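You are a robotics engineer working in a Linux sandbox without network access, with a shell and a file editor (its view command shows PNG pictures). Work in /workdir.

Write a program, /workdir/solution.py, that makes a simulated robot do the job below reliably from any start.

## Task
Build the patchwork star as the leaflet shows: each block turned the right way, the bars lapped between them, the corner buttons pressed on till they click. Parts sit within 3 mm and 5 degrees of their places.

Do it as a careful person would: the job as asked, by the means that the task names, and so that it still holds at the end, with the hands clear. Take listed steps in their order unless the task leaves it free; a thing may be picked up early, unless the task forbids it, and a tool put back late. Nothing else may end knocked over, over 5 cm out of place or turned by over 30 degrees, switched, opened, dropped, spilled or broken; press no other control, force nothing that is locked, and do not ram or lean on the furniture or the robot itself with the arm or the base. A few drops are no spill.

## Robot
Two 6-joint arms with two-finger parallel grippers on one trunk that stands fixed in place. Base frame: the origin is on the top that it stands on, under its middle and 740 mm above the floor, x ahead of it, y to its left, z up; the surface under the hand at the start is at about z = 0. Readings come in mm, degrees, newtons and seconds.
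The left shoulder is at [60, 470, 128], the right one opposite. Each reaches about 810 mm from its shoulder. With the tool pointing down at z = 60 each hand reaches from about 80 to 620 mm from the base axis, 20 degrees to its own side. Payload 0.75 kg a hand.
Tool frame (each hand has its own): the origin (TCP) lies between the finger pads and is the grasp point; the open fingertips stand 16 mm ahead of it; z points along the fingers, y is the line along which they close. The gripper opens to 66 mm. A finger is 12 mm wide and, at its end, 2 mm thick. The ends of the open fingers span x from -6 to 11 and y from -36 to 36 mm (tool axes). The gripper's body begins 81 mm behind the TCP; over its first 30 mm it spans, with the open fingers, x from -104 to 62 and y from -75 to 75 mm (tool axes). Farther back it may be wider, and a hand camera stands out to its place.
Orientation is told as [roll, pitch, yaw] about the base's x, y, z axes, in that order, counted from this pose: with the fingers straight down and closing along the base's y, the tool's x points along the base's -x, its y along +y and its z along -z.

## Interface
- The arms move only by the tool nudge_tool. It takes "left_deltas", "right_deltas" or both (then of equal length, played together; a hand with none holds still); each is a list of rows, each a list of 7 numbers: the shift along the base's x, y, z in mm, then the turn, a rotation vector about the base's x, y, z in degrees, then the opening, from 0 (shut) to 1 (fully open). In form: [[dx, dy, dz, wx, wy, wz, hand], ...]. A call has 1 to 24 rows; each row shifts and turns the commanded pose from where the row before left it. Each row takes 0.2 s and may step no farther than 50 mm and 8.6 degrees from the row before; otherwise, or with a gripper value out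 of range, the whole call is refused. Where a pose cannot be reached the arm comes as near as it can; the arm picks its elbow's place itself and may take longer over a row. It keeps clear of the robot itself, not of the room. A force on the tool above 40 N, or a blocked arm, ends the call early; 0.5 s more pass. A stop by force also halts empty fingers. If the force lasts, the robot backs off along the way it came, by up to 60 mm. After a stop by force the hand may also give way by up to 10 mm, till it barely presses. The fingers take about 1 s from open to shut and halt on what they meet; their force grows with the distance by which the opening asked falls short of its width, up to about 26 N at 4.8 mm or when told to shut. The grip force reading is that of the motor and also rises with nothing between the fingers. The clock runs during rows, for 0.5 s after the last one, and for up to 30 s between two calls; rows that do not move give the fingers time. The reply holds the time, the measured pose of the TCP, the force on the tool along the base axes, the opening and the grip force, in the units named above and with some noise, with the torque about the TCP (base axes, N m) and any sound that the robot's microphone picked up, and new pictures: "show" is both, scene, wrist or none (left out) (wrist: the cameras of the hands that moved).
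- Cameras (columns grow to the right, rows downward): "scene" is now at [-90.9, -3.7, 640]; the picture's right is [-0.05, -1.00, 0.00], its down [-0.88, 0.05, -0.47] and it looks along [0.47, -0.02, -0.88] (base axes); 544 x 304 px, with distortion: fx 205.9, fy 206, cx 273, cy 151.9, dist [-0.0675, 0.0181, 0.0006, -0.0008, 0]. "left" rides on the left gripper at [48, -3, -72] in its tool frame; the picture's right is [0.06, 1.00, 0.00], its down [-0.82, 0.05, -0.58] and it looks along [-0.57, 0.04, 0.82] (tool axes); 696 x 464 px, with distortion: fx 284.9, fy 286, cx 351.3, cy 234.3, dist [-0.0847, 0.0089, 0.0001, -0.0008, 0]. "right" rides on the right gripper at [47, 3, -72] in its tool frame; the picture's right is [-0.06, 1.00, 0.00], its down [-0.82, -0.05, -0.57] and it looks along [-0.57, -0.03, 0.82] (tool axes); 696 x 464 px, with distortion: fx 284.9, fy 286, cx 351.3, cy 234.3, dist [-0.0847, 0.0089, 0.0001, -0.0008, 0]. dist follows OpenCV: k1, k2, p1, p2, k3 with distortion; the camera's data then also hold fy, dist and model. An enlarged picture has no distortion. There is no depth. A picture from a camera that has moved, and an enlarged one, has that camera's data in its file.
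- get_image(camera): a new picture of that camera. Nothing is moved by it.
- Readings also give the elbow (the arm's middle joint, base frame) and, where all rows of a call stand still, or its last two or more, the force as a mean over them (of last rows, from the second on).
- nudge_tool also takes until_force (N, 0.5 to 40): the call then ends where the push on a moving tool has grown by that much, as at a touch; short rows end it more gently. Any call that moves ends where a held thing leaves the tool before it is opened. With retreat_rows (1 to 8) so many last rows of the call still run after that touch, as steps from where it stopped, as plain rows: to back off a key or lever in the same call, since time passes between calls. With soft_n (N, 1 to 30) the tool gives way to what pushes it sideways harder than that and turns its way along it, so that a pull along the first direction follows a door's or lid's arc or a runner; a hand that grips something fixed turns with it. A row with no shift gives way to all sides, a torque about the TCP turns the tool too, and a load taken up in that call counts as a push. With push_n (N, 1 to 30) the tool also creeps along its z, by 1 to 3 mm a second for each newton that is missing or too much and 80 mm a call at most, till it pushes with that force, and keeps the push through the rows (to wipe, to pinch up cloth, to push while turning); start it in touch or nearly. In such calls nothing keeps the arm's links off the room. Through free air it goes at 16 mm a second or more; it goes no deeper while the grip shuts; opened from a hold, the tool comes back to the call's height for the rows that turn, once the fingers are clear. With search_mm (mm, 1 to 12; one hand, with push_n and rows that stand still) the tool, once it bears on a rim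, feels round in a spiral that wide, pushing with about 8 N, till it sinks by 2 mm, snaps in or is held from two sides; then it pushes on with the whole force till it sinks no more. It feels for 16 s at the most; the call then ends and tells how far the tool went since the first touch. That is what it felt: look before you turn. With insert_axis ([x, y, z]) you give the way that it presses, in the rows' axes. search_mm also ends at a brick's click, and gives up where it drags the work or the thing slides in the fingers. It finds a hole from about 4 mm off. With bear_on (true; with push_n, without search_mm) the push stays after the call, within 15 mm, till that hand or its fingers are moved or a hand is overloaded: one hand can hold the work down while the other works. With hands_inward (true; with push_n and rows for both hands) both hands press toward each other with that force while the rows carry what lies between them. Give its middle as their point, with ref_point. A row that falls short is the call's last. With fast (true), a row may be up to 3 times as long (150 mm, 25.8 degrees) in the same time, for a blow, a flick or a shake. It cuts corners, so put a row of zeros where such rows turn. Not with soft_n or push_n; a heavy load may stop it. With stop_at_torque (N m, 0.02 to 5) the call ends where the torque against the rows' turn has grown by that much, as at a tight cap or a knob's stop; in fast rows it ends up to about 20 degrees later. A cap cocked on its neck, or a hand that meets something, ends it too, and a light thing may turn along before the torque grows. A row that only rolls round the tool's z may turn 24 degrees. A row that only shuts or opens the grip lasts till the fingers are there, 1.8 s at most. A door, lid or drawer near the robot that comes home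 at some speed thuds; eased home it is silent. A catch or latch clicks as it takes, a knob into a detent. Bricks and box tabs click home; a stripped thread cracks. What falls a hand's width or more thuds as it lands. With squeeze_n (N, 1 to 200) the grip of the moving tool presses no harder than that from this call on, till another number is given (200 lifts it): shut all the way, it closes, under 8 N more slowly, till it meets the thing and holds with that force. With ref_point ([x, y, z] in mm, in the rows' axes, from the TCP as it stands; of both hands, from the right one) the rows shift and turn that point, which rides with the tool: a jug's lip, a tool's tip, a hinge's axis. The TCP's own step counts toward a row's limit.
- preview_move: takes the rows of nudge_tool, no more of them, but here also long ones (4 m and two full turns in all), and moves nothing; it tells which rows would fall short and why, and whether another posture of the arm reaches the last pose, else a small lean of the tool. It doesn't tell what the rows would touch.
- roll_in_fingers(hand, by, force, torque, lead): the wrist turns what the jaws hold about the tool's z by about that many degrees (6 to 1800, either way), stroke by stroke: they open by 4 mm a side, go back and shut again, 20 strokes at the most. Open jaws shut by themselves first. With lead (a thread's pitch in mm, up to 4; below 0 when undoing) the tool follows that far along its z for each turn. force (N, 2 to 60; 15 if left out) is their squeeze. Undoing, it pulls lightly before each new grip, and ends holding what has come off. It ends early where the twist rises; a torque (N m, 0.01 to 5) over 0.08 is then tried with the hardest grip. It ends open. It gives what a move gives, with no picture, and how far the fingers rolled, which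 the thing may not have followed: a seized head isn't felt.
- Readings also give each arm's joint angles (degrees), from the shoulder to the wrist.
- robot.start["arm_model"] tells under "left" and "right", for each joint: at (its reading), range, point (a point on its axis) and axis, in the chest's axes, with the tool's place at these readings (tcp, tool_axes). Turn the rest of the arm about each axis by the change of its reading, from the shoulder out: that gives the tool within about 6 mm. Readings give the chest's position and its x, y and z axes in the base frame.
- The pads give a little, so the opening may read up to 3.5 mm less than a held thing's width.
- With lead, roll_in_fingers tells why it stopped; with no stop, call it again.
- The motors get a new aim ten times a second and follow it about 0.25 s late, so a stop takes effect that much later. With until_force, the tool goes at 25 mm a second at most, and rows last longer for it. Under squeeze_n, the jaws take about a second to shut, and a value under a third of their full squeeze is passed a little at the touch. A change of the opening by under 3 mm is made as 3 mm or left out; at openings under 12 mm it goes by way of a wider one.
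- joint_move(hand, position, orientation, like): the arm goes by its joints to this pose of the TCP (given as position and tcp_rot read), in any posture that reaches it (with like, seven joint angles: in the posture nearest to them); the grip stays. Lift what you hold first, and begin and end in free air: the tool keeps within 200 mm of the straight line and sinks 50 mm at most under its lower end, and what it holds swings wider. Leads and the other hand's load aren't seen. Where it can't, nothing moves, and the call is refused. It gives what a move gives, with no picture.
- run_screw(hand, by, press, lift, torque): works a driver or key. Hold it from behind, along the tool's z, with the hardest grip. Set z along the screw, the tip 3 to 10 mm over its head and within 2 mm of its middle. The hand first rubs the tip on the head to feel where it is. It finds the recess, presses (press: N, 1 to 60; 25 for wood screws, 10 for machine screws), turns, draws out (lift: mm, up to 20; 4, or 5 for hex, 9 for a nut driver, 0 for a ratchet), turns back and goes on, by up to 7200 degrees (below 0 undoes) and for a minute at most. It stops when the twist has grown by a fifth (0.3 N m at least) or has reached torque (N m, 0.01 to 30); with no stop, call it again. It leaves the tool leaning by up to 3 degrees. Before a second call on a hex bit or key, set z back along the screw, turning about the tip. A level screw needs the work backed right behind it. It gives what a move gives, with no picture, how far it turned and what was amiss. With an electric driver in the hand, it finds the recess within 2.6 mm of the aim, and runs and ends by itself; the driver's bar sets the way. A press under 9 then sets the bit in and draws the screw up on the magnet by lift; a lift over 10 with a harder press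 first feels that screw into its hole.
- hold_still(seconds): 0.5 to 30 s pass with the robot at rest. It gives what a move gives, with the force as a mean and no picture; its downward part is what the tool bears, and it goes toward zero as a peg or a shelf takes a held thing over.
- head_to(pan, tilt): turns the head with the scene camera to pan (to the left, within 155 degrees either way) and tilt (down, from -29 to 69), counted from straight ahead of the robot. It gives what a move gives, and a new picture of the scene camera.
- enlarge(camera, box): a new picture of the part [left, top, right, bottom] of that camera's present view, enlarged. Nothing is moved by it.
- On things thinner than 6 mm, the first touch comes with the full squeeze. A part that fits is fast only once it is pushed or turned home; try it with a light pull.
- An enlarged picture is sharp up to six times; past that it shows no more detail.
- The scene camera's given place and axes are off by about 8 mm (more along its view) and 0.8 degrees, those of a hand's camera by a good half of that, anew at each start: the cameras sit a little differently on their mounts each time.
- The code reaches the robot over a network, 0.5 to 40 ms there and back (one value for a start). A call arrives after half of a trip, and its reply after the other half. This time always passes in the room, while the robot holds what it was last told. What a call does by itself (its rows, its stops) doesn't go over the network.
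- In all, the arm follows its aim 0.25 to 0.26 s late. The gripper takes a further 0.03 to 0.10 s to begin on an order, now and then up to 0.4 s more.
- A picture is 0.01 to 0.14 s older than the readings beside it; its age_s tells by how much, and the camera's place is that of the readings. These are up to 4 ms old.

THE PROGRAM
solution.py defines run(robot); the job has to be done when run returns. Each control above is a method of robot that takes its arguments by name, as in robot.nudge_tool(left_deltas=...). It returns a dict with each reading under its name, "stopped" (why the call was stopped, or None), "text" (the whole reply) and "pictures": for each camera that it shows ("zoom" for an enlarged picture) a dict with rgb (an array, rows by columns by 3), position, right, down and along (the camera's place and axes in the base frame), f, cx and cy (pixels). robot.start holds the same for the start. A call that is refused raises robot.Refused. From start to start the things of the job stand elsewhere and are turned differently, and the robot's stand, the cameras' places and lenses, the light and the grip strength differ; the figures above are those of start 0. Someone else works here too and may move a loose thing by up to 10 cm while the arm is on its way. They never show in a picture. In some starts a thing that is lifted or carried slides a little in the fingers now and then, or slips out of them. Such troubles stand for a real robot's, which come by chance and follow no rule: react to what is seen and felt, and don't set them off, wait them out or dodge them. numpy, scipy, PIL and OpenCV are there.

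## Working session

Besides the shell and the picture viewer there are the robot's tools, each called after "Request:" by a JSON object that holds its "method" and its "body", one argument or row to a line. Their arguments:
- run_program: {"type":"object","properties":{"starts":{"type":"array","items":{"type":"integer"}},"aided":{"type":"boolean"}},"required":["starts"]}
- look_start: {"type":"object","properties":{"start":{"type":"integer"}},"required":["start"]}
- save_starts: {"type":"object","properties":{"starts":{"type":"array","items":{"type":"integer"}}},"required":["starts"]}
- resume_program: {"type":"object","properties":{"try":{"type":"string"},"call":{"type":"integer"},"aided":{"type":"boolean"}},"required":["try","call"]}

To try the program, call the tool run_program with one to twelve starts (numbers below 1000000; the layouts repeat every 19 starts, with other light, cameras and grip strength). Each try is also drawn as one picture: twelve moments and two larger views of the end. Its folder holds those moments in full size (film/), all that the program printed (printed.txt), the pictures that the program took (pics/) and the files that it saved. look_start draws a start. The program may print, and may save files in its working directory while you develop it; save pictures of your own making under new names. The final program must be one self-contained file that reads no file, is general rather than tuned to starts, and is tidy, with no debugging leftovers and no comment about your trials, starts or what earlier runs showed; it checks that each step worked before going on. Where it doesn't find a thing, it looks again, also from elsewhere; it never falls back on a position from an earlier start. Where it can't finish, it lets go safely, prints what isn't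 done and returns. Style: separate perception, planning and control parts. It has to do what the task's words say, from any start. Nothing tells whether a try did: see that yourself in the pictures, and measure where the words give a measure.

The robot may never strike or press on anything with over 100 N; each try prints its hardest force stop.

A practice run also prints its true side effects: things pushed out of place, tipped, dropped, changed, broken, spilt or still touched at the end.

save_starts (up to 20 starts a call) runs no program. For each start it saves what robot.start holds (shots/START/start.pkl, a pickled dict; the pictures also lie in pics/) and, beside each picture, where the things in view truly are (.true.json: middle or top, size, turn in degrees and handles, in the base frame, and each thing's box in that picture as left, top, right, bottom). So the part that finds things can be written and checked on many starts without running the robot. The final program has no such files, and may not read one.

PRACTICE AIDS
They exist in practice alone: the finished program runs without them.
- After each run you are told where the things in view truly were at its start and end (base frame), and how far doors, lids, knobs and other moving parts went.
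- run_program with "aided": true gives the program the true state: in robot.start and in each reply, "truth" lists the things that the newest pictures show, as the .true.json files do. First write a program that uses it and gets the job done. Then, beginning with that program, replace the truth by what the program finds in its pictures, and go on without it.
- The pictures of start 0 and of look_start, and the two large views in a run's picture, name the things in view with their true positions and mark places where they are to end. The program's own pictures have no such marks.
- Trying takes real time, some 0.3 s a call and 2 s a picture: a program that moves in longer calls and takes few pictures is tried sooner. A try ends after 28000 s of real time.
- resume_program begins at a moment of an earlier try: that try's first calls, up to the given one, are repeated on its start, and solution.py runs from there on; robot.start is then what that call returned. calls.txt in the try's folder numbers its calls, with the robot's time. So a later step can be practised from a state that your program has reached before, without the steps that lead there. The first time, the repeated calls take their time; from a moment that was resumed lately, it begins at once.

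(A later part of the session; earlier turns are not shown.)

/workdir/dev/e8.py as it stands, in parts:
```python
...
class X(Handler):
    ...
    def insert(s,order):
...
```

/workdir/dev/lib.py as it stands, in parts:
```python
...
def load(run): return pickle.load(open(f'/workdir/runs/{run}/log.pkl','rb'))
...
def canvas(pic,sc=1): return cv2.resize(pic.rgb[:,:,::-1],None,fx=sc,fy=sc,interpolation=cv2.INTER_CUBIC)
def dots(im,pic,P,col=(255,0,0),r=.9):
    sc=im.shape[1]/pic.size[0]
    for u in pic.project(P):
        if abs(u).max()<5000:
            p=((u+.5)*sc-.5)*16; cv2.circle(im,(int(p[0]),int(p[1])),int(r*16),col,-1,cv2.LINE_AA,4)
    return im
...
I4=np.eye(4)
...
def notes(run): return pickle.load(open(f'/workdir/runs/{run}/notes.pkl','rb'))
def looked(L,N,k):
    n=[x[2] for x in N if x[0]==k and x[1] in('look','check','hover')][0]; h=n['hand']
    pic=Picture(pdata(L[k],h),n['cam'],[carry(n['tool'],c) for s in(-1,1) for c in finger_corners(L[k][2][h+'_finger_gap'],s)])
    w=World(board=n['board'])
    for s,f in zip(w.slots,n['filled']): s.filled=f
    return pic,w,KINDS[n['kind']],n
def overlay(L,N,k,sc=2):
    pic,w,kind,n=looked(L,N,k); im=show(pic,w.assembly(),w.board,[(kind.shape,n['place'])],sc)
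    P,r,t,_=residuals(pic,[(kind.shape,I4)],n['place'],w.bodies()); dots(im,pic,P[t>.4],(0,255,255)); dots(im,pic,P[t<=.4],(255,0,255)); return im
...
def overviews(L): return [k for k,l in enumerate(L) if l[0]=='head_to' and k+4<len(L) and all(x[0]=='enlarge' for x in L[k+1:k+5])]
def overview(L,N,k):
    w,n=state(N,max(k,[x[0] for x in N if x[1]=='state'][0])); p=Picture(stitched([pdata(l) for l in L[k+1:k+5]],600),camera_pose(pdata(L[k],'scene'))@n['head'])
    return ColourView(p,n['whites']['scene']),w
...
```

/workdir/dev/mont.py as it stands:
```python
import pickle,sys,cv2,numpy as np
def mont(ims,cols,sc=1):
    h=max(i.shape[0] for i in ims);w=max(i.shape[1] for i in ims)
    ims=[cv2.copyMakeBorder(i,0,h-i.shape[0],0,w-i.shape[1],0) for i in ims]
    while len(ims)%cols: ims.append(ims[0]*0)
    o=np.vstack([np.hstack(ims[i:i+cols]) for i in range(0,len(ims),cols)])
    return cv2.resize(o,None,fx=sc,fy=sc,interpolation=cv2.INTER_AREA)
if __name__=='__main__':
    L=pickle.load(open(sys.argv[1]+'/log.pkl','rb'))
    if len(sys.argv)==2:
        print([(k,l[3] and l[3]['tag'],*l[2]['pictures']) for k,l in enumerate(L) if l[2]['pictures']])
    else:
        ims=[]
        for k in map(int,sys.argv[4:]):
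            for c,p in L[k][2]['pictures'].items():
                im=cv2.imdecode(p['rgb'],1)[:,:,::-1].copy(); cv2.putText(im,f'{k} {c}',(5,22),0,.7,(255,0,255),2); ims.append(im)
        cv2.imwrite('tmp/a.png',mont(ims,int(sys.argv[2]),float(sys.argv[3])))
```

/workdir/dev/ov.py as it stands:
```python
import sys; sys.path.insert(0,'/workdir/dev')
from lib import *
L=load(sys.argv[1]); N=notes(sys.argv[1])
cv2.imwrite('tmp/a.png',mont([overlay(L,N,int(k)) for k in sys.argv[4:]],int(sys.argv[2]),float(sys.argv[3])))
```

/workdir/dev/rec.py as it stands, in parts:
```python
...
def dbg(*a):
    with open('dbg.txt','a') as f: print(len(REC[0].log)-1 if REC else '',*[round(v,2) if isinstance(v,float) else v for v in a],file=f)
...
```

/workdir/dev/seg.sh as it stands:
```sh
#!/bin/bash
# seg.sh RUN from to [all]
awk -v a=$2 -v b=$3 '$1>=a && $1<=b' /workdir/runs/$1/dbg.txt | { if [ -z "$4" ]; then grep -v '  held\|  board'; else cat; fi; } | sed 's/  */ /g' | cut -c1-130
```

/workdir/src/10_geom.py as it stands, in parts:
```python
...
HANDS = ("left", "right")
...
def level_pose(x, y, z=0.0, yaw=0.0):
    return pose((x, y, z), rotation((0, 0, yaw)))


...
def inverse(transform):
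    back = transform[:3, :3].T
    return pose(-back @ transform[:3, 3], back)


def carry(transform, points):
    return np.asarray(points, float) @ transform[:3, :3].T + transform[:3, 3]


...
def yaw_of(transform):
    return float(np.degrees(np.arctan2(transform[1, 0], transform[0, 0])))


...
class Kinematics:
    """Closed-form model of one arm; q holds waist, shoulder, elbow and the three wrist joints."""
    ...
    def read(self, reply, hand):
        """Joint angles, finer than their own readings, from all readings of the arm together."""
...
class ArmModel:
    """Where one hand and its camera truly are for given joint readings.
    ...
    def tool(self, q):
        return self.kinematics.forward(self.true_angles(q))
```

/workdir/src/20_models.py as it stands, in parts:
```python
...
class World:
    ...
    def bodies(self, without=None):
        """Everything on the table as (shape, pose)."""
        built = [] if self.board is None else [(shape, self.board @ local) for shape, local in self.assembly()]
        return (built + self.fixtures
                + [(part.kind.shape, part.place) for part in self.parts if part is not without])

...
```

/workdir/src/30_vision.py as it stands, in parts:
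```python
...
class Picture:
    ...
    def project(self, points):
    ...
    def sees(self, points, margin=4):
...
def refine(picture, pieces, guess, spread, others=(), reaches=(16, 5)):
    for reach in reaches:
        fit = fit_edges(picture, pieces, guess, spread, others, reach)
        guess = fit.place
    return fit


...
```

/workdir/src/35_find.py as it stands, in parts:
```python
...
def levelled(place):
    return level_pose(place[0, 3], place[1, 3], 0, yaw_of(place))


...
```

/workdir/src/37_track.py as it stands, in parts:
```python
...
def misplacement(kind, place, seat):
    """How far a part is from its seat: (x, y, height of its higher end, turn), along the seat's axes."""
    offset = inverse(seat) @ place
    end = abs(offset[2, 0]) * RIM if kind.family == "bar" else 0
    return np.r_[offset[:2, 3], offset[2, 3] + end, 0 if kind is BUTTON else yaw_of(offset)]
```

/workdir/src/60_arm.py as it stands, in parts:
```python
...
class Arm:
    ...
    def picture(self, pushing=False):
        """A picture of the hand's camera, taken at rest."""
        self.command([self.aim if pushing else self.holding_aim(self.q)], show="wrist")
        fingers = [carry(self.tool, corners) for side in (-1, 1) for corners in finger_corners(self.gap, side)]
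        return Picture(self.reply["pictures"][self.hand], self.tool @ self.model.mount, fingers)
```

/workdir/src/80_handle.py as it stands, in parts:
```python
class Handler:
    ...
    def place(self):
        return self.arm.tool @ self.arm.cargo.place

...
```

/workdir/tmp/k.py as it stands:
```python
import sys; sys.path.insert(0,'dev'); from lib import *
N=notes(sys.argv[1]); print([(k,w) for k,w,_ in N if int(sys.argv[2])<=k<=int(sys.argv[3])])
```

View /workdir/tmp/a.png

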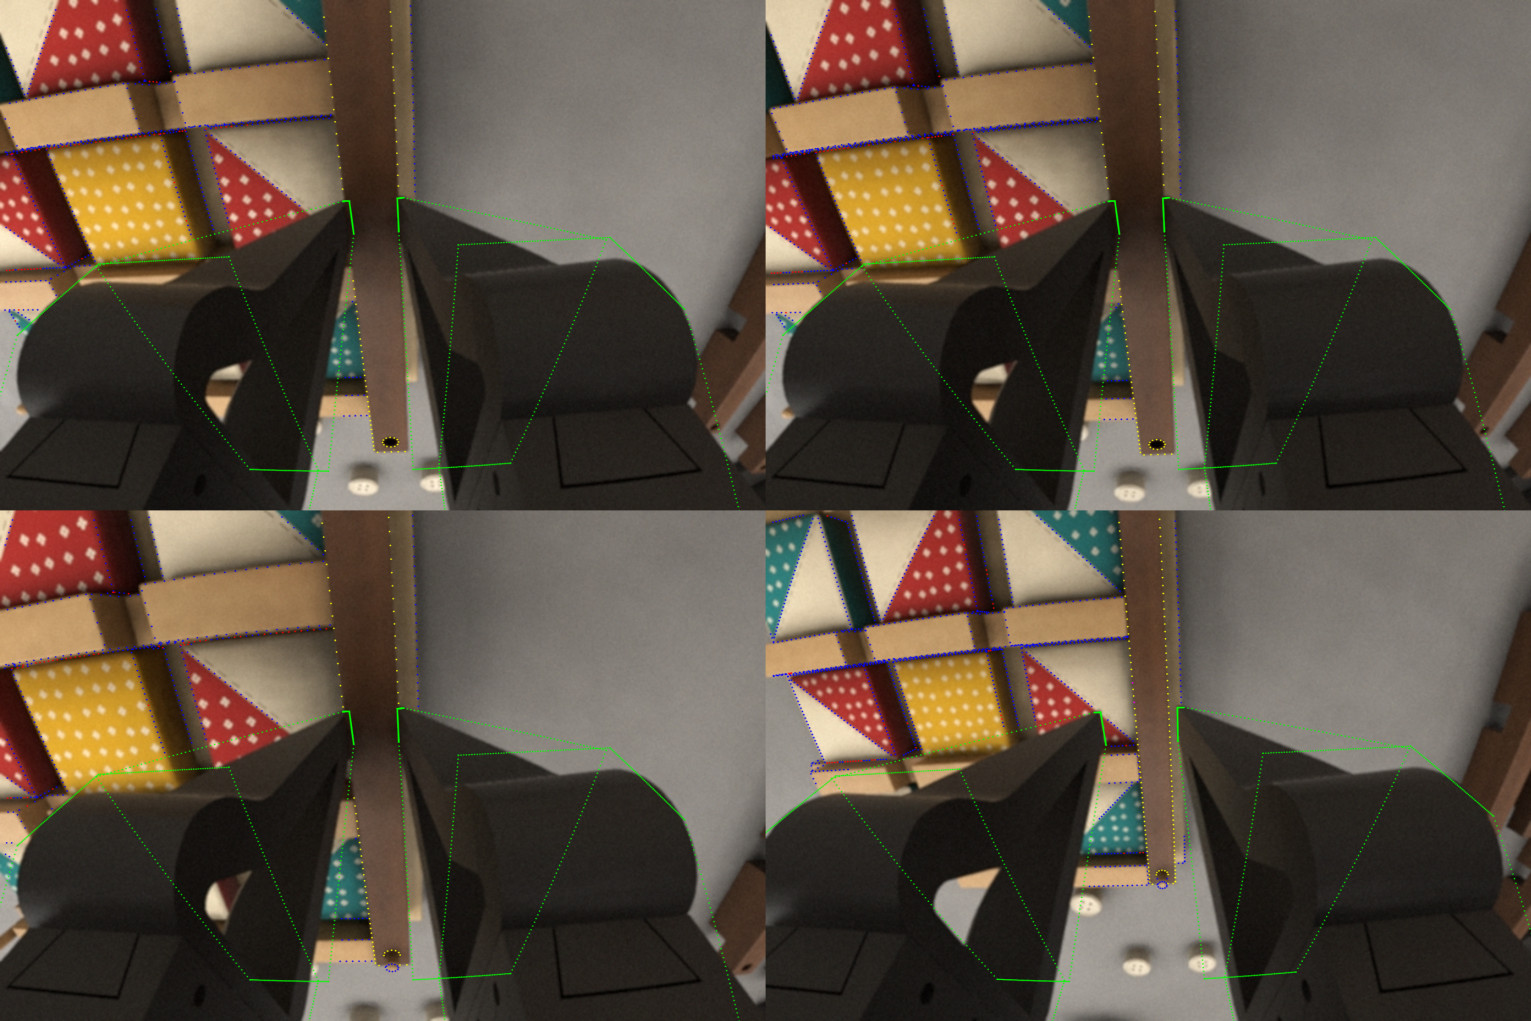

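```bash
cd /workdir && cat > dev/calls.py <<'E'
import sys; sys.path.insert(0,'/workdir/dev'); from lib import *
L=load(sys.argv[1])
for k in range(int(sys.argv[2]),int(sys.argv[3])+1):
    n,kw,r,_=L[k]; h=[x for x in HANDS if x+'_deltas' in kw]
    if not h: print(k,n); continue
    h=h[0]; rows=np.array(kw[h+'_deltas'])
    print(k,h[0],len(rows),'sum',rows[:,:6].sum(0).round(1),'op',rows[-1,6].round(2),'pos',r[h+'_position'],'rot',r[h+'_tcp_rot'],'F',r[h+'_force'],'gap',r[h+'_finger_gap'],'q',np.array(r[h+'_joint angles']).round().astype(int),r.get('heard',''),(r['stopped'] or '')[:70],*r['pictures'])
E
python3 dev/calls.py 013_start104 289 305; dev/seg.sh 013_start104 275 292; python3 dev/mont.py runs/013_start104 2 1 299 302; python3 dev/calls.py 013_start100 54 62;  dev/seg.sh 013_start100 0 62
```

```text
289 r 1 sum [-0.1 -1.3 -8.7 -0.9  0.4  0.2] op 0.0 pos [307.6, -120.1, 107.1] rot [1.7, 12.9, -2.2] F [1.0, -0.6, -1.5] gap 15.1 q [50 21  0 86 11 80 49]   right
290 r 16 sum [-20.7 209.8  -0.   -4.5   3.7 -89. ] op 0.0 pos [287.9, 90.7, 105.3] rot [-2.7, 10.4, -91.9] F [-2.7, -5.5, -1.3] gap 15.1 q [ 66  54   0  26   6  90 158]  
291 r 1 sum [ 1.1 -0.1  6.6  0.6 -0.2  0.1] op 0.0 pos [288.2, 91.5, 111.5] rot [-2.6, 10.6, -91.9] F [0.2, 0.3, 0.2] gap 15.1 q [ 66  55   0  24   6  92 158]   right
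292 r 2 sum [ 3.5 -1.8 -5.7  1.1 -0.4 -0.3] op 0.0 pos [290.5, 88.9, 90.3] rot [-2.7, 10.7, -92.0] F [3.8, 8.0, 0.0] gap 15.1 q [ 65  53   0  33   7  86 157]  
293 r 1 sum [-5.2  2.2  2.1  0.2  0.2 -0.2] op 0.0 pos [288.4, 89.0, 90.4] rot [-2.8, 10.4, -92.4] F [-0.1, -0.3, -1.4] gap 15.1 q [ 66  53   0  33   6  86 158]  
294 r 1 sum [ 4.8 -1.3  2.   0.3 -0.4  0.2] op 0.0 pos [289.1, 89.7, 92.2] rot [-2.7, 10.7, -92.3] F [1.3, 3.2, -1.2] gap 15.1 q [ 66  53   0  33   6  86 158]  
295 r 1 sum [-2.1  1.2 -6.   0.1 -0.1  0.2] op 0.0 pos [289.6, 90.3, 88.3] rot [-2.4, 11.2, -91.8] F [4.0, 7.8, -1.0] gap 15.1 q [ 66  52   0  35   6  84 157]  
296 r 1 sum [ 0.4  0.3 -5.9 -0.4  0.3 -0.1] op 0.0 pos [289.5, 89.8, 85.5] rot [-2.4, 11.1, -91.7] F [-0.2, 0.9, -1.1] gap 15.1 q [ 66  52   0  35   6  84 157]   right
297 r 1 sum [ 1.3 -1.5  0.7  0.6  0.5 -1. ] op 0.0 pos [290.2, 89.8, 85.3] rot [-2.9, 11.3, -92.7] F [2.3, 3.4, -0.9] gap 15.1 q [ 65  52   0  35   7  83 157]  
298 r 5 sum [ -1.8  -0.  -17.6  -1.    0.2   0.5] op 0.0 pos [290.3, 88.2, 74.1] rot [-2.9, 11.3, -92.7] F [1.6, 5.9, 3.7] gap 15.1 q [ 65  51   0  39   7  81 157]  
299 r 1 sum [0. 0. 0. 0. 0. 0.] op 0.0 pos [290.3, 88.2, 74.1] rot [-2.9, 11.3, -92.7] F [1.9, 5.5, 2.8] gap 15.1 q [ 65  51   0  39   7  80 157]   right
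300 r 6 sum [ 0.2 -1.2 28.3  0.3 -0.1  0.2] op 0.0 pos [292.2, 85.9, 101.9] rot [-2.9, 11.1, -91.8] F [0.9, -0.7, -4.2] gap 15.1 q [ 65  52   0  33   7  87 157]  
301 r 3 sum [ 1.6 -2.5  9.8 -0.3  0.   0.2] op 0.0 pos [292.1, 84.4, 112.1] rot [-2.9, 10.9, -91.7] F [-2.1, -5.5, -5.7] gap 15.3 q [ 65  52   0  30   7  89 157]  
302 r 1 sum [ 0.3 -1.   0.9  0.  -0.   0. ] op 0.0 pos [292.2, 84.5, 113.6] rot [-3.0, 10.9, -91.6] F [0.4, 0.7, -5.1] gap 15.3 q [ 65  52   0  30   7  90 157]   right
303 r 24 sum [  -8.8 -538.3  127.    -4.3  -12.5   87.6] op 0.0 pos [322.9, 18.5, 66.2] rot [-7.1, 6.8, -83.1] F [-2.6, -9.9, 1.7] gap 15.3 q [ 58  45   0  52  10  82 140]  stopped in row 5 (right hand): the force on the tool passed its limit 
304 r 6 sum [ 0.2  1.2 69.8  2.4 -1.3  0.2] op 0.0 pos [314.3, 28.3, 118.7] rot [-6.3, 7.7, -81.7] F [0.7, 0.5, -1.6] gap 15.1 q [ 60  44   0  43  10  90 141]  
305 r 1 sum [-1.1  1.8 -7.6 -0.6  0.2  0.3] op 0.0 pos [313.0, 30.2, 119.3] rot [-5.9, 7.9, -81.2] F [-0.1, -2.1, -2.4] gap 15.1 q [ 60  44   0  43  10  90 141]   right
277 CHECK 0.99 [ 0.11 -0.02 -0.62 0.33 -0.44 0.04]
277 MOVE right light bar [ 307.21 -120.91] [ 0. -106.5] lean 10 reach 611
281 hover 0.97 [ 0.43 -0.24 -0.28 0.05 0.17 0.13]
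284 hover 1.0 [-0.05 -0.23 0.48 -0.01 0.1 -0.01]
286 at part [ 0.74 0.42 0.09 -0.08 0.35 0.25] [-2. -1.9 -0.7]
287 gripped 15.1 [-2.1 -1.6 0. ]
291 look [ 1.72 0.97 68. -0.08] [0.2 0.3 0.2]
54 enlarge
55 enlarge
56 head_to
57 enlarge
58 enlarge
59 enlarge
60 enlarge
61 l 1 sum [ 3.2 -1.2 -0.7 -0.1  0.2  0. ] op 1.0 pos [274.9, 469.8, 258.5] rot [-0.1, 0.5, -0.3] F [-0.6, 0.1, -1.2] gap 66.0 q [  0 -27   0 110   0  97   0]   left
62 head_to
60 SURVEY 18 20
60 MOVE left teal block [365.96 303.25] [-71. -71.] lean 12 reach 382
60 SETBACK the left hand finds no free way
```

View /workdir/tmp/a.png

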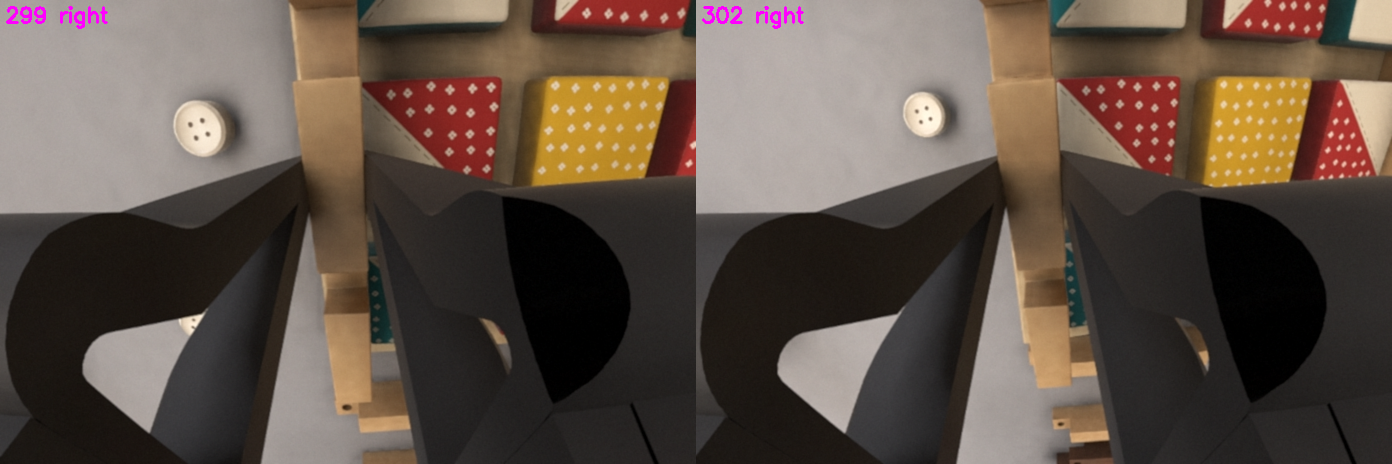

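```bash
cd /workdir && cat > dev/tries.py <<'E'
import sys,re,glob,numpy as np
def nums(l): return [float(x) for x in re.findall(r'-?\d+\.?\d*',' '.join(re.findall(r'\[(.*?)\]',l)))]
rows=[]
for d in sorted(glob.glob(f'/workdir/runs/{sys.argv[1]}_start*')):
    cur=None; done=False
    for l in open(d+'/dbg.txt'):
        w=l.split()
        if w[1]=='MOVE':
            cur=dict(st=d.split('start')[1],hand=w[2],kind=w[3],slot=nums(l)[2:4],lean=int(w[-3]),reach=int(w[-1]),att=[],ok=False,k=w[0])
            if cur['slot']: rows.append(cur)
        elif cur is None: continue
        elif w[1]=='ready': cur['att'].append([('ready',w[0],nums(l))])
        elif w[1] in('tap','sink') and cur['att']: cur['att'][-1].append((w[1],w[0],nums(l)))
        elif w[1]=='RESULT': cur['ok']=True
        elif w[1]=='SETBACK' and 'does not sit' in l: break
for r in rows:
    if r['kind'] in sys.argv[2:] and r['att']:
        s=f"{r['st']} @{r['k']} {r['hand'][0]} {r['kind']} {r['slot']} lean {r['lean']} reach {r['reach']} n={len(r['att'])}"
        for a in r['att'][:len(r['att'])-r['ok']]:
            n=a[-1][2]; s+=f" | {n[0]:.1f},{n[1]:.1f},{n[3]:.1f} h{n[2]:.0f}"
        print(s)
E
python3 dev/tries.py 013 light dark; python3 dev/tries.py 013 teal red yellow | grep -v n=1;  python3 dev/tries.py 013 teal red yellow | wc -l
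cat > tmp/s100.py <<'E'
import sys; sys.path.insert(0,'dev'); from lib import *
L=load('013_start100'); N=notes('013_start100'); ks=overviews(L); print(ks[:6])
v,w=overview(L,N,ks[2]); im=u8(v.picture.rgb[:,:,::-1]).copy()
for sh,T in w.bodies(): dots(im,v.picture,carry(T,sh.points),(255,0,255),.8)
for sh,T in w.fixtures: print(sh.low,sh.high,T[:3,3])
cv2.imwrite('tmp/a.png',im)
E
python3 tmp/s100.py
```

```text
101 @290 r light [0.0, -106.5] lean 10 reach 603 n=1
101 @345 l light [0.0, -35.5] lean 0 reach 477 n=1
101 @397 l light [0.0, 35.5] lean 10 reach 518 n=1
101 @424 r dark [106.5, 0.0] lean 10 reach 584 n=2 | 2.3,0.4,0.1 h12
101 @510 l dark [-106.5, 0.0] lean 10 reach 413 n=1
101 @559 l dark [-35.5, 0.0] lean 10 reach 468 n=1
101 @605 l dark [35.5, 0.0] lean 10 reach 526 n=1
102 @312 r light [0.0, -106.5] lean 10 reach 558 n=2 | -0.7,1.3,-0.3 h38
102 @354 r light [0.0, -35.5] lean 10 reach 590 n=1
102 @383 r light [0.0, 35.5] lean 22 reach 632 n=1
102 @407 r dark [106.5, 0.0] lean 10 reach 529 n=2 | -1.1,-0.5,-0.1 h15
103 @276 l light [0.0, -106.5] lean 22 reach 390 n=1
103 @310 r light [0.0, -35.5] lean 22 reach 655 n=4 | 3.7,-0.3,0.2 h17 | 4.5,-0.7,0.1 h16 | 3.8,-0.3,-0.1 h15
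103 @395 l light [0.0, 35.5] lean 10 reach 490 n=1
103 @426 r dark [106.5, 0.0] lean 10 reach 568 n=1
103 @477 l dark [-106.5, 0.0] lean 0 reach 401 n=1
103 @525 l dark [-35.5, 0.0] lean 0 reach 440 n=1
103 @570 l dark [35.5, 0.0] lean 10 reach 486 n=1
104 @277 r light [0.0, -106.5] lean 10 reach 611 n=1 | -1.1,-0.7,-0.2 h31
104 @318 r light [0.0, -106.5] lean 10 reach 555 n=1
104 @354 l light [0.0, -35.5] lean 0 reach 529 n=1
104 @396 l light [0.0, 35.5] lean 10 reach 559 n=1
104 @424 r dark [106.5, 0.0] lean 10 reach 562 n=1
104 @455 r dark [35.5, 0.0] lean 12 reach 605 n=4 | -1.1,-1.0,0.1 h8 | 2.1,-0.6,-0.1 h7 | 3.5,0.5,0.1 h15
104 @536 l dark [-106.5, 0.0] lean 10 reach 450 n=1
104 @582 l dark [-35.5, 0.0] lean 0 reach 512 n=5 | -0.3,-0.9,-0.1 h15 | -0.8,0.1,0.1 h12 | 1.7,-0.3,0.1 h14 | -1.5,-0.8,-0.1 h15
105 @285 r light [0.0, 35.5] lean 10 reach 563 n=1
105 @310 r light [0.0, -35.5] lean 10 reach 599 n=2 | 5.0,-1.7,-0.1 h21
105 @366 l light [0.0, -106.5] lean 10 reach 602 n=1
105 @404 r dark [-106.5, 0.0] lean 10 reach 493 n=1
105 @433 r dark [-35.5, 0.0] lean 10 reach 550 n=1
105 @469 r dark [35.5, 0.0] lean 22 reach 611 n=1
105 @524 l dark [106.5, 0.0] lean 0 reach 452 n=8 | -0.6,-0.3,0.1 h23 | -0.4,0.7,-0.1 h23 | 0.8,-0.2,0.5 h24 | -0.3,0.1,-0.0 h23 | 0.1,0.1,-0.0 h23 | 0.3,-0.7,-0.1 h23 | 1.7,0.9,-0.1 h15 | -1.8,-0.4,-0.2 h22
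105 @613 l dark [106.5, 0.0] lean 0 reach 452 n=6 | -0.1,0.8,-0.1 h23 | -0.3,-0.2,-0.2 h22 | 1.4,0.8,0.0 h15 | -2.1,-0.7,0.3 h22 | 0.3,0.8,0.0 h22
106 @320 r light [0.0, -106.5] lean 0 reach 541 n=1
106 @352 r light [0.0, -35.5] lean 10 reach 568 n=1
106 @382 r light [0.0, 35.5] lean 10 reach 602 n=1
106 @413 r dark [106.5, 0.0] lean 10 reach 494 n=2 | -0.4,-0.7,-0.2 h15
106 @473 r dark [35.5, 0.0] lean 10 reach 553 n=2 | -0.2,-0.4,-0.1 h15
106 @523 l dark [-106.5, 0.0] lean 10 reach 500 n=3 | -2.1,-0.7,-0.1 h24 | 2.2,0.9,-0.1 h8
106 @593 l dark [-35.5, 0.0] lean 10 reach 548 n=1
107 @313 r light [0.0, -106.5] lean 0 reach 478 n=1
107 @346 r light [0.0, -35.5] lean 0 reach 504 n=1
107 @380 r light [0.0, 35.5] lean 10 reach 538 n=1
107 @407 r dark [106.5, 0.0] lean 10 reach 430 n=1
107 @439 r dark [35.5, 0.0] lean 10 reach 489 n=2 | -0.8,-0.8,0.1 h6
107 @481 r dark [-35.5, 0.0] lean 10 reach 551 n=2 | 0.2,0.1,-0.1 h14
107 @540 l dark [-106.5, 0.0] lean 0 reach 504 n=3 | 0.5,2.7,-0.1 h25 | 0.4,0.7,0.1 h15
101 @51 l teal [-71.0, -71.0] lean 12 reach 399 n=2 | 0.3,0.2,0.2 h5
101 @106 l red [-0.0, -71.0] lean 12 reach 460 n=2 | 1.8,-0.1,-0.0 h9
101 @259 l teal [71.0, 71.0] lean 24 reach 596 n=2 | 0.9,-0.6,-0.6 h6
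102 @163 l teal [71.0, -71.0] lean 12 reach 579 n=3 | -0.5,0.5,-0.2 h7 | -0.7,0.5,-0.3 h7
102 @220 l red [71.0, -0.0] lean 24 reach 616 n=3 | -0.4,-0.9,0.4 h7 | -0.2,-0.8,0.4 h6
104 @161 l teal [71.0, -71.0] lean 12 reach 519 n=2 | -2.3,-0.5,0.1 h8
105 @100 l red [0.0, 71.0] lean 12 reach 499 n=2 | 0.1,-0.9,0.2 h6
106 @237 l red [71.0, -0.0] lean 24 reach 628 n=3 | -1.8,-3.5,0.4 h7 | -2.2,-1.0,0.7 h8
107 @51 r teal [71.0, -71.0] lean 24 reach 424 n=2 | -0.9,-2.3,-0.4 h8
107 @218 l red [71.0, -0.0] lean 24 reach 646 n=2 | -0.8,-1.1,0.4 h7
63
[3, 41, 46, 51, 56, 62]
[   0.   -169.01  -30.  ] [ 80.    68.98 320.  ] [150. 546.   0.]
[   0.   -220.55  -30.  ] [ 80.   225.63 320.  ] [546. 246.   0.]
[   0.   -235.63  -30.  ] [ 80.    24.79 320.  ] [576. -30.   0.]
```

View /workdir/tmp/a.png

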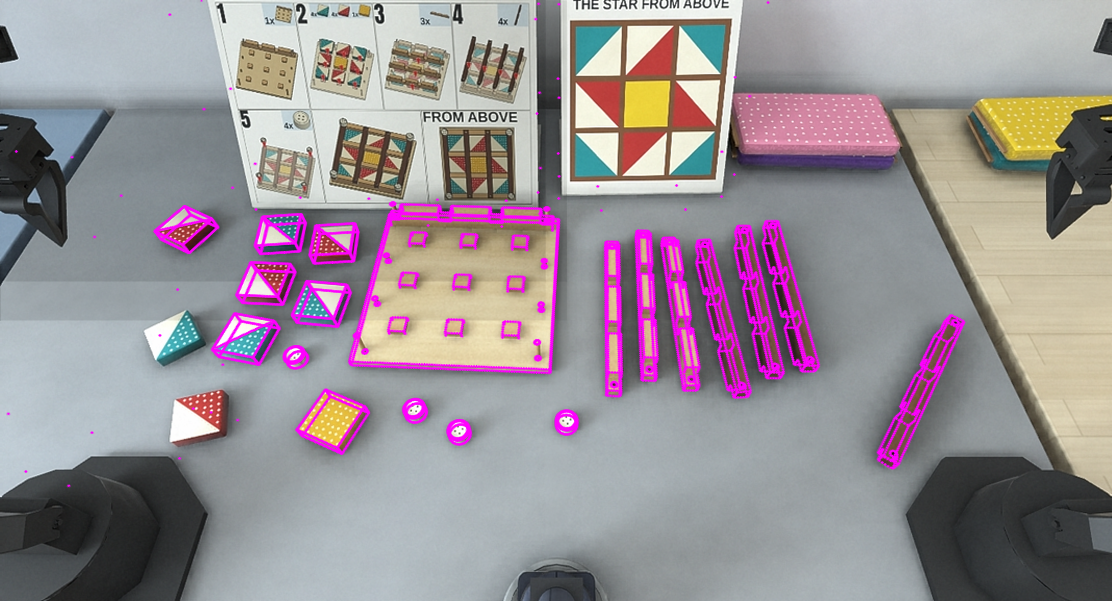

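```bash
cd /workdir && dev/seg.sh 013_start105 524 548 all; python3 tmp/k.py 013_start105 524 600; dev/seg.sh 013_start105 664 682 all
```

```text
524 MOVE left dark bar [119.74 40.16] [106.5 0. ] lean 0 reach 452
528 hover 1.0 [-2.89 -0.76 -1.11 -0.16 0.05 0.18]
530 hover 1.0 [ 2.52 0.13 1.24 -0.57 0.01 -0.1 ]
532 at part [-0.27 0.8 -0.59 -0.02 0.06 -0.04] [0. 1.8 0.7]
533 gripped 14.8 [-0.5 2. -0.4]
535 held 1.0 [ 0.67 -0.52 1.13 -0.45 -0.49 0.09]
537 held 0.95 [-1.94 -0.48 -2.43 -0.01 0.91 -0.26]
537 board 0.92 974 [ 0.12 0.23 1.11 -0.17 -0.46 0.12]
537 look [-3.1 -0.7 56.57 -0.18] [ 0.5 -1.1 -1.3]
541 held 1.0 [ 2.03 0.44 2.09 0.01 -0.61 0.11]
541 board 0.94 823 [ 0.27 -0.1 0.93 -0.23 -0.55 -0.05]
541 look [ 3.31 -0.54 37.59 0.04] [-0.6 0.9 -0.5]
542 ready [-0.86 0.04 29.44 -0. ] [0.4 0. 0.6]
543 tap [-0.41 -0.26 25.88 0.12] [ 1. -0.6 1.1]
544 tap [-0.59 -0.31 23.37 0.14] [-2.4 1.2 13.4]
545 held 1.0 [-0.05 -0. -0.03 0.01 -0.11 -0.05]
545 board 0.92 751 [ 0.12 -0.23 0.94 -0.21 -0.5 0.02]
545 look [-0.57 -0.13 23.33 0.07] [-1.4 1.4 12.2]
548 held 1.0 [ 0.82 0.05 0.12 0.01 0.15 -0.05]
548 board 0.94 819 [-0.28 0.1 0.89 -0.24 -0.45 -0.05]
548 look [ 0.66 -0.74 35.61 -0.1 ] [ 0.7 -0.8 -1.3]
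[(524, 'state'), (528, 'hover'), (530, 'hover'), (537, 'look'), (541, 'look'), (545, 'look'), (548, 'look'), (552, 'look'), (555, 'look'), (559, 'look'), (562, 'look'), (566, 'look'), (569, 'look'), (573, 'look'), (576, 'look'), (580, 'look'), (583, 'look'), (587, 'look'), (593, 'look'), (597, 'look')]
664 held 1.0 [ 0.41 -0.03 -0.08 -0.02 0.17 -0.04]
664 board 0.92 825 [-0.2 -0.06 0.75 -0.18 -0.35 0.05]
664 look [ 1.01 -1.53 34.79 -0.21] [-0.8 1. -2.2]
665 ready [-0.25 -0.91 30.38 0.19] [ 0. -0.3 0.2]
666 tap [ 0.86 -0.68 25.32 -0.18] [ 0.4 -0.3 0.6]
667 tap [ 1.01 -0.07 19.92 -0.31] [-0.6 -0.4 0.9]
668 held 1.0 [ 0.62 0.07 0.31 -0.01 0.04 -0.01]
668 board 0.92 701 [ 0.15 0.19 1.24 -0.18 -0.44 -0.1 ]
668 look [ 1.63 0.1 19.44 -0.22] [-0.4 -0.4 0.3]
669 sink [ 1.76 0.14 15.9 -0.16] [-0.6 0.3 2.1] 
670 sink [ 1.69 0.22 11.6 -0.15] [-1.8 0.4 1. ] 
671 held 1.0 [ 0.38 0.04 0.25 -0.01 -0.07 0.01]
671 board 0.92 661 [ 0.43 0.2 1.49 -0.13 -0.57 -0.05]
671 look [ 2.03 0.68 11.11 -0.09] [-1.2 0.2 2.2]
672 sink [2.09 0.67 7.93 0.03] [-2.7 1.2 3.3] 
673 sink [2.11 0.95 4.47 0.03] [-1.1 0.2 1.3] 
674 held 0.99 [ 0.59 -0.1 -0.09 -0.05 0.71 -0.1 ]
674 board 0.91 670 [-0.66 -0.05 0.52 -0.06 -0.27 0.07]
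674 look [ 2.64 0.25 6.13 -0.15] [-1.3 0.1 2.8]
675 sink [ 2.64 0.13 3.35 -0.24] [-2.8 1.1 1.4] 
676 held 0.97 [-0.4 0.04 0.23 0.01 -0.6 0.1 ]
676 board 0.89 660 [-0.19 -0.15 0.65 -0.07 -0.22 0.03]
676 look [ 2.31 0.02 3.25 -0.15] [-3.1 1.8 3.6]
676 RESULT dark bar [106.5 0. ] tries 6
680 board 0.91 1100 [ 0.24 0.02 0.82 -0.07 -0.3 -0.01]
680 CHECK 0.99 [-0.04 0.22 -0.99 -0.03 0.66 -0.1 ]
680 MOVE left button [208.94 178.95] [106.5 106.5] lean 12 reach 389
682 hover 0.91 [ 0.62 -0.85 -2.47 -0.02 -0.09 0. ]
```

```bash
cd /workdir && python3 dev/ov.py 013_start105 2 0.62 545 671
```

```text
(no output)
```

View /workdir/tmp/a.png

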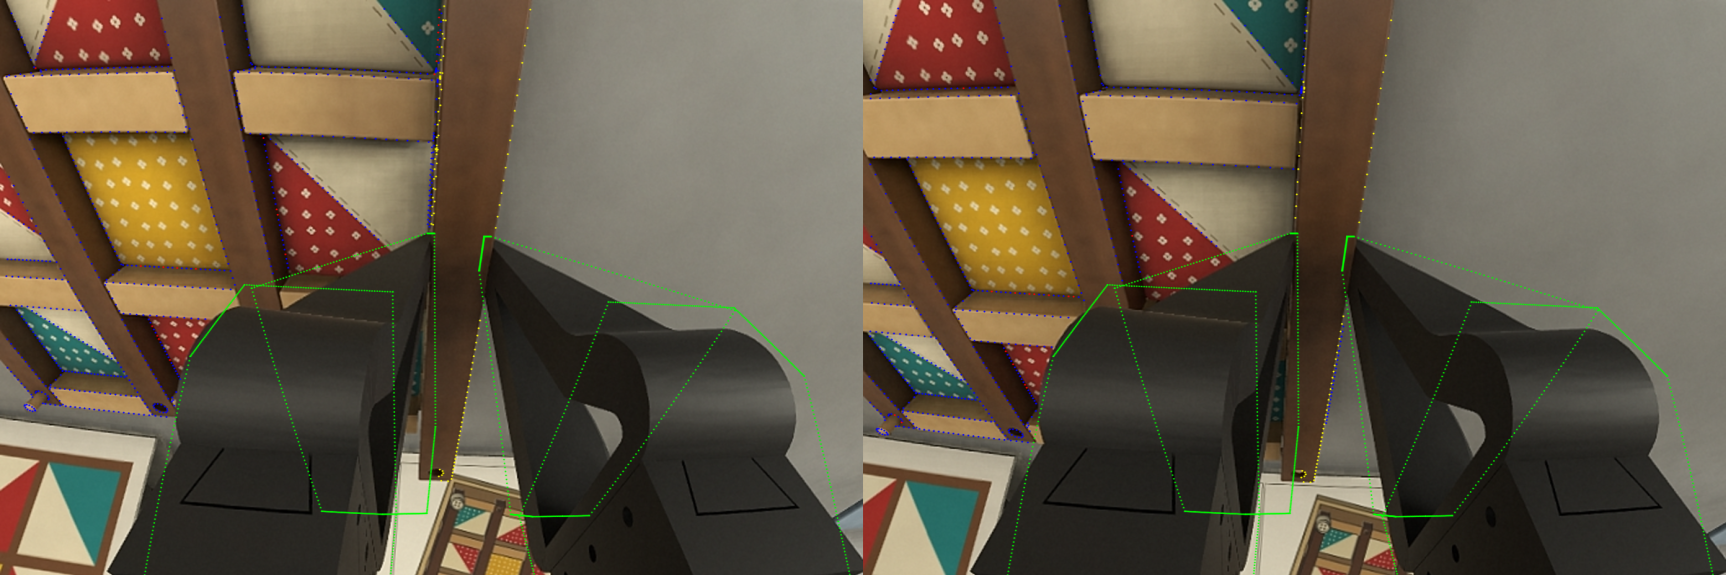

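```bash
cd /workdir && cat >> dev/lib.py <<'E'
def armmodel(L,N,h):
    n=[x[2] for x in N if x[1]=='state'][0]; m=ArmModel.__new__(ArmModel); m.kinematics=Kinematics(L[0][2],h); m.rated_mount=n['mounts'][h]; m.errors=n['errors'][h]; return m
def tool_at(L,m,k,h): return m.tool(m.kinematics.read(L[k][2],h))
def moves(run):
    out=[]
    for l in open(f'/workdir/runs/{run}/dbg.txt'):
        w=l.split()
        if w[1]=='MOVE': out.append(dict(k=int(w[0]),hand=w[2],kind=w[3],lean=int(w[-3]),reach=int(w[-1]),ev=[]))
        elif out: out[-1]['ev'].append((int(w[0]),w[1]))
    return out
E
cat > tmp/along.py <<'E'
import sys; sys.path.insert(0,'dev'); from lib import *
R=[]
for st in range(101,108):
    run=f'013_start{st}'; L=load(run); N=notes(run)
    for m in moves(run):
        ev=m['ev']; g=lambda n:[k for k,w in ev if w==n]
        if m['kind']!=sys.argv[1] or not g('RESULT'): continue
        h=m['hand']; M=armmodel(L,N,h); Tg=tool_at(L,M,g('at')[0],h)
        kl=[k for k in g('look') if k<=g('RESULT')[0]][-1]; _,_,kind,n=looked(L,N,kl)
        def err(held): return (inverse(n['seat'])@n['tool']@held)[0,3]
        row=[err(inverse(n['tool'])@n['place'])]; zs=[]
        for k in g('hover')[:2]:
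            pic,w,_,hn=looked(L,N,k); g0=levelled(hn['place'])
            for sz in (5,.3):
                f=refine(pic,[(kind.shape,I4)],g0,(8,8,sz,.3,.3,5),reaches=(8,4,4)); row.append(err(inverse(Tg)@level_pose(*f.place[:3,3],yaw_of(f.place))))
                if sz==5: zs.append(f.place[2,3])
        ends=[int(looked(L,N,g('hover')[0])[0].sees(carry(hn['place'],[(s*114,0,28),(s*114,5,28)])).any()) for s in(-1,1)]
        sg=np.sign((inverse(n['seat'])@n['tool'])[0,0]); row=np.array(row)*sg
        print(st,m['k'],h[0],m['lean'],np.array(row).round(1),np.round(zs,1),ends); R.append(row)
print(np.mean(R,0),np.std(R,0))
E
python3 tmp/along.py dark; python3 tmp/along.py light | tail -1
```

```text
101 424 r 10 [-0.4 -0.3  0.5  0.5  1. ] [-1.  -0.6] [1, 0]
101 510 l 10 [-0.7 -0.  -1.4 -0.2 -1.4] [1.7 1.3] [0, 1]
101 559 l 10 [-1.7  0.5 -0.9  0.3 -0.8] [1.7 1.3] [0, 1]
101 605 l 10 [-1.8  1.2 -0.4  0.7 -0.5] [1.9 1.4] [1, 0]
102 407 r 10 [ 1.4 -0.3 -1.7  0.2 -1.7] [1.9 2.5] [0, 1]
103 426 r 10 [-0.3  3.2  1.7  0.6  1.1] [ 1.9 -0.7] [1, 0]
103 477 l 0 [ 0.2 -1.6 -1.3 -0.7 -1.3] [-0.3  0.7] [1, 0]
103 525 l 0 [-0.3 -1.4 -1.6 -1.5 -2.2] [0.1 0.9] [0, 1]
103 570 l 10 [ 2.4  0.2 -1.9 -0.3 -1.8] [2.6 1.8] [1, 0]
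104 424 r 10 [ 1.3 -1.3  0.3 -0.1  0.2] [-2.3 -0.7] [0, 1]
104 455 r 12 [0.5 0.2 0.3 0.5 0.9] [-0.1 -0. ] [1, 0]
104 536 l 10 [-1.7 -0.5  1.   0.   0.9] [-2.  -1.2] [1, 0]
104 582 l 0 [-1.1 -0.1  2.1  0.7  2.2] [-2.6 -1.6] [1, 0]
105 404 r 10 [ 1.7 -2.5 -1.6 -1.  -1.4] [-1.1  0.5] [0, 1]
105 433 r 10 [ 2.1 -2.1 -1.5 -1.5 -1.6] [-0.8  0.1] [0, 1]
105 469 r 22 [-1.8  0.4  0.3  0.7  0.6] [0.1 0.2] [1, 0]
105 613 l 0 [2.3 0.  1.1 3.4 2.7] [-1.2  0.7] [1, 0]
106 413 r 10 [-0.2 -1.6  0.5 -0.2  1. ] [-2.8 -1.4] [0, 1]
106 473 r 10 [-1.4 -2.9  0.8 -2.5 -0.4] [-4.7 -2.5] [0, 1]
106 523 l 10 [-1.9 -5.6 -2.8 -4.3 -3.1] [-3.3 -1.4] [0, 1]
106 593 l 10 [-1.  -3.5 -1.3 -3.4 -2.4] [-2.9 -1.2] [1, 0]
107 407 r 10 [0.5 1.  1.  0.3 0.4] [-0.1 -0.2] [1, 0]
107 439 r 10 [0.5 0.4 0.9 0.9 1. ] [-0.6 -0.2] [0, 1]
107 481 r 10 [-1.6  0.5  1.3  0.6  0.8] [-1.1 -0.3] [1, 0]
107 540 l 0 [-1.5 -1.7  0.4 -0.7 -0.2] [-2.3 -0.6] [0, 1]
[-0.18 -0.71 -0.16 -0.28 -0.24] [1.38 1.75 1.3  1.5  1.46]
[-0.08  0.32  0.4   0.34  0.37] [0.36 1.14 1.16 1.07 1.09]
```

```bash
cd /workdir && cat > tmp/along2.py <<'E'
import sys,re; sys.path.insert(0,'dev'); from lib import *
R=[]
for st in range(101,108):
    run=f'013_start{st}'; L=load(run); N=notes(run)
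    for m in moves(run):
        ev=m['ev']; g=lambda n:[k for k,w in ev if w==n]
        if m['kind']!='dark' or not g('RESULT'): continue
        h=m['hand']; kl=[k for k in g('look') if k<=g('RESULT')[0]][-1]; _,_,kind,n=looked(L,N,kl)
        def err(held): return (inverse(n['seat'])@n['tool']@held)[0,3]
        for k in g('look'):
            F=L[k][2][h+'_force'][2]
            if F<6 or k>=kl: continue
            pic,w,_,hn=looked(L,N,k); e=misplacement(kind,hn['place'],hn['seat']); lv=min((28,22.5,18,14),key=lambda x:abs(x-e[2]+.5))
            g0=hn['seat']@level_pose(e[0],e[1],lv,e[3]); f=refine(pic,[(kind.shape,I4)],g0,(4,1,.02,.01,.01,.5),reaches=(4,4))
            print(st,k,h[0],m['lean'],'F',F,e.round(1),lv,'was',round(err(inverse(hn['tool'])@hn['place']),1),'pinned',round(err(inverse(hn['tool'])@f.place),1),round(f.quality,2))
E
python3 tmp/along2.py
```

```text
104 481 r 12 F 8.4 [-0.9 -0.2 13.3  0.1] 14 was -0.9 pinned 3.1 0.68
105 630 l 0 F 12.8 [-1.3  1.  23.5 -0. ] 22.5 was 2.9 pinned 1.0 1.0
105 637 l 0 F 11.7 [-0.5  0.2 23.  -0.3] 22.5 was 1.5 pinned 1.7 1.0
105 653 l 0 F 8.5 [-2.3  0.1 22.7  0.4] 22.5 was 0.8 pinned 1.3 1.0
106 545 l 10 F 11.4 [-1.6 -0.8 22.8 -0.1] 22.5 was 2.8 pinned 3.1 1.0
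107 559 l 0 F 11.4 [ 0.4  3.  26.  -0. ] 28 was 0.9 pinned -2.2 0.54
```

```bash
cd /workdir && cat > tmp/zoomend.py <<'E'
import sys; sys.path.insert(0,'dev'); from lib import *
ims=[]
for run,k,kl in (('013_start106',545,571),('013_start106',571,571),('013_start105',637,676),('013_start105',676,676)):
    L=load(run); N=notes(run); pic,w,kind,n=looked(L,N,k); im=overlay(L,N,k,10)
    ends=pic.project(carry(n['place'],[(106,0,28),(-106,0,28)])); e=ends[np.argmax(ends[:,1]*(ends[:,1]<480))]
    x,y=(e*10).astype(int); im=cv2.copyMakeBorder(im,400,400,400,400,0); c=im[y+400-330:y+400+170,x+400-380:x+400+380]
    ims.append((255*(c/255.)**.7).astype(np.uint8))
cv2.imwrite('tmp/a.png',mont(ims,2,1))
E
sed -i 's/def dots(im,pic,P,col=(255,0,0),r=.9):/def dots(im,pic,P,col=(255,0,0),r=None):\n    r=r or max(.9,im.shape[1]\/pic.size[0]*.3)/' dev/lib.py; python3 tmp/zoomend.py
```

```text
(no output)
```

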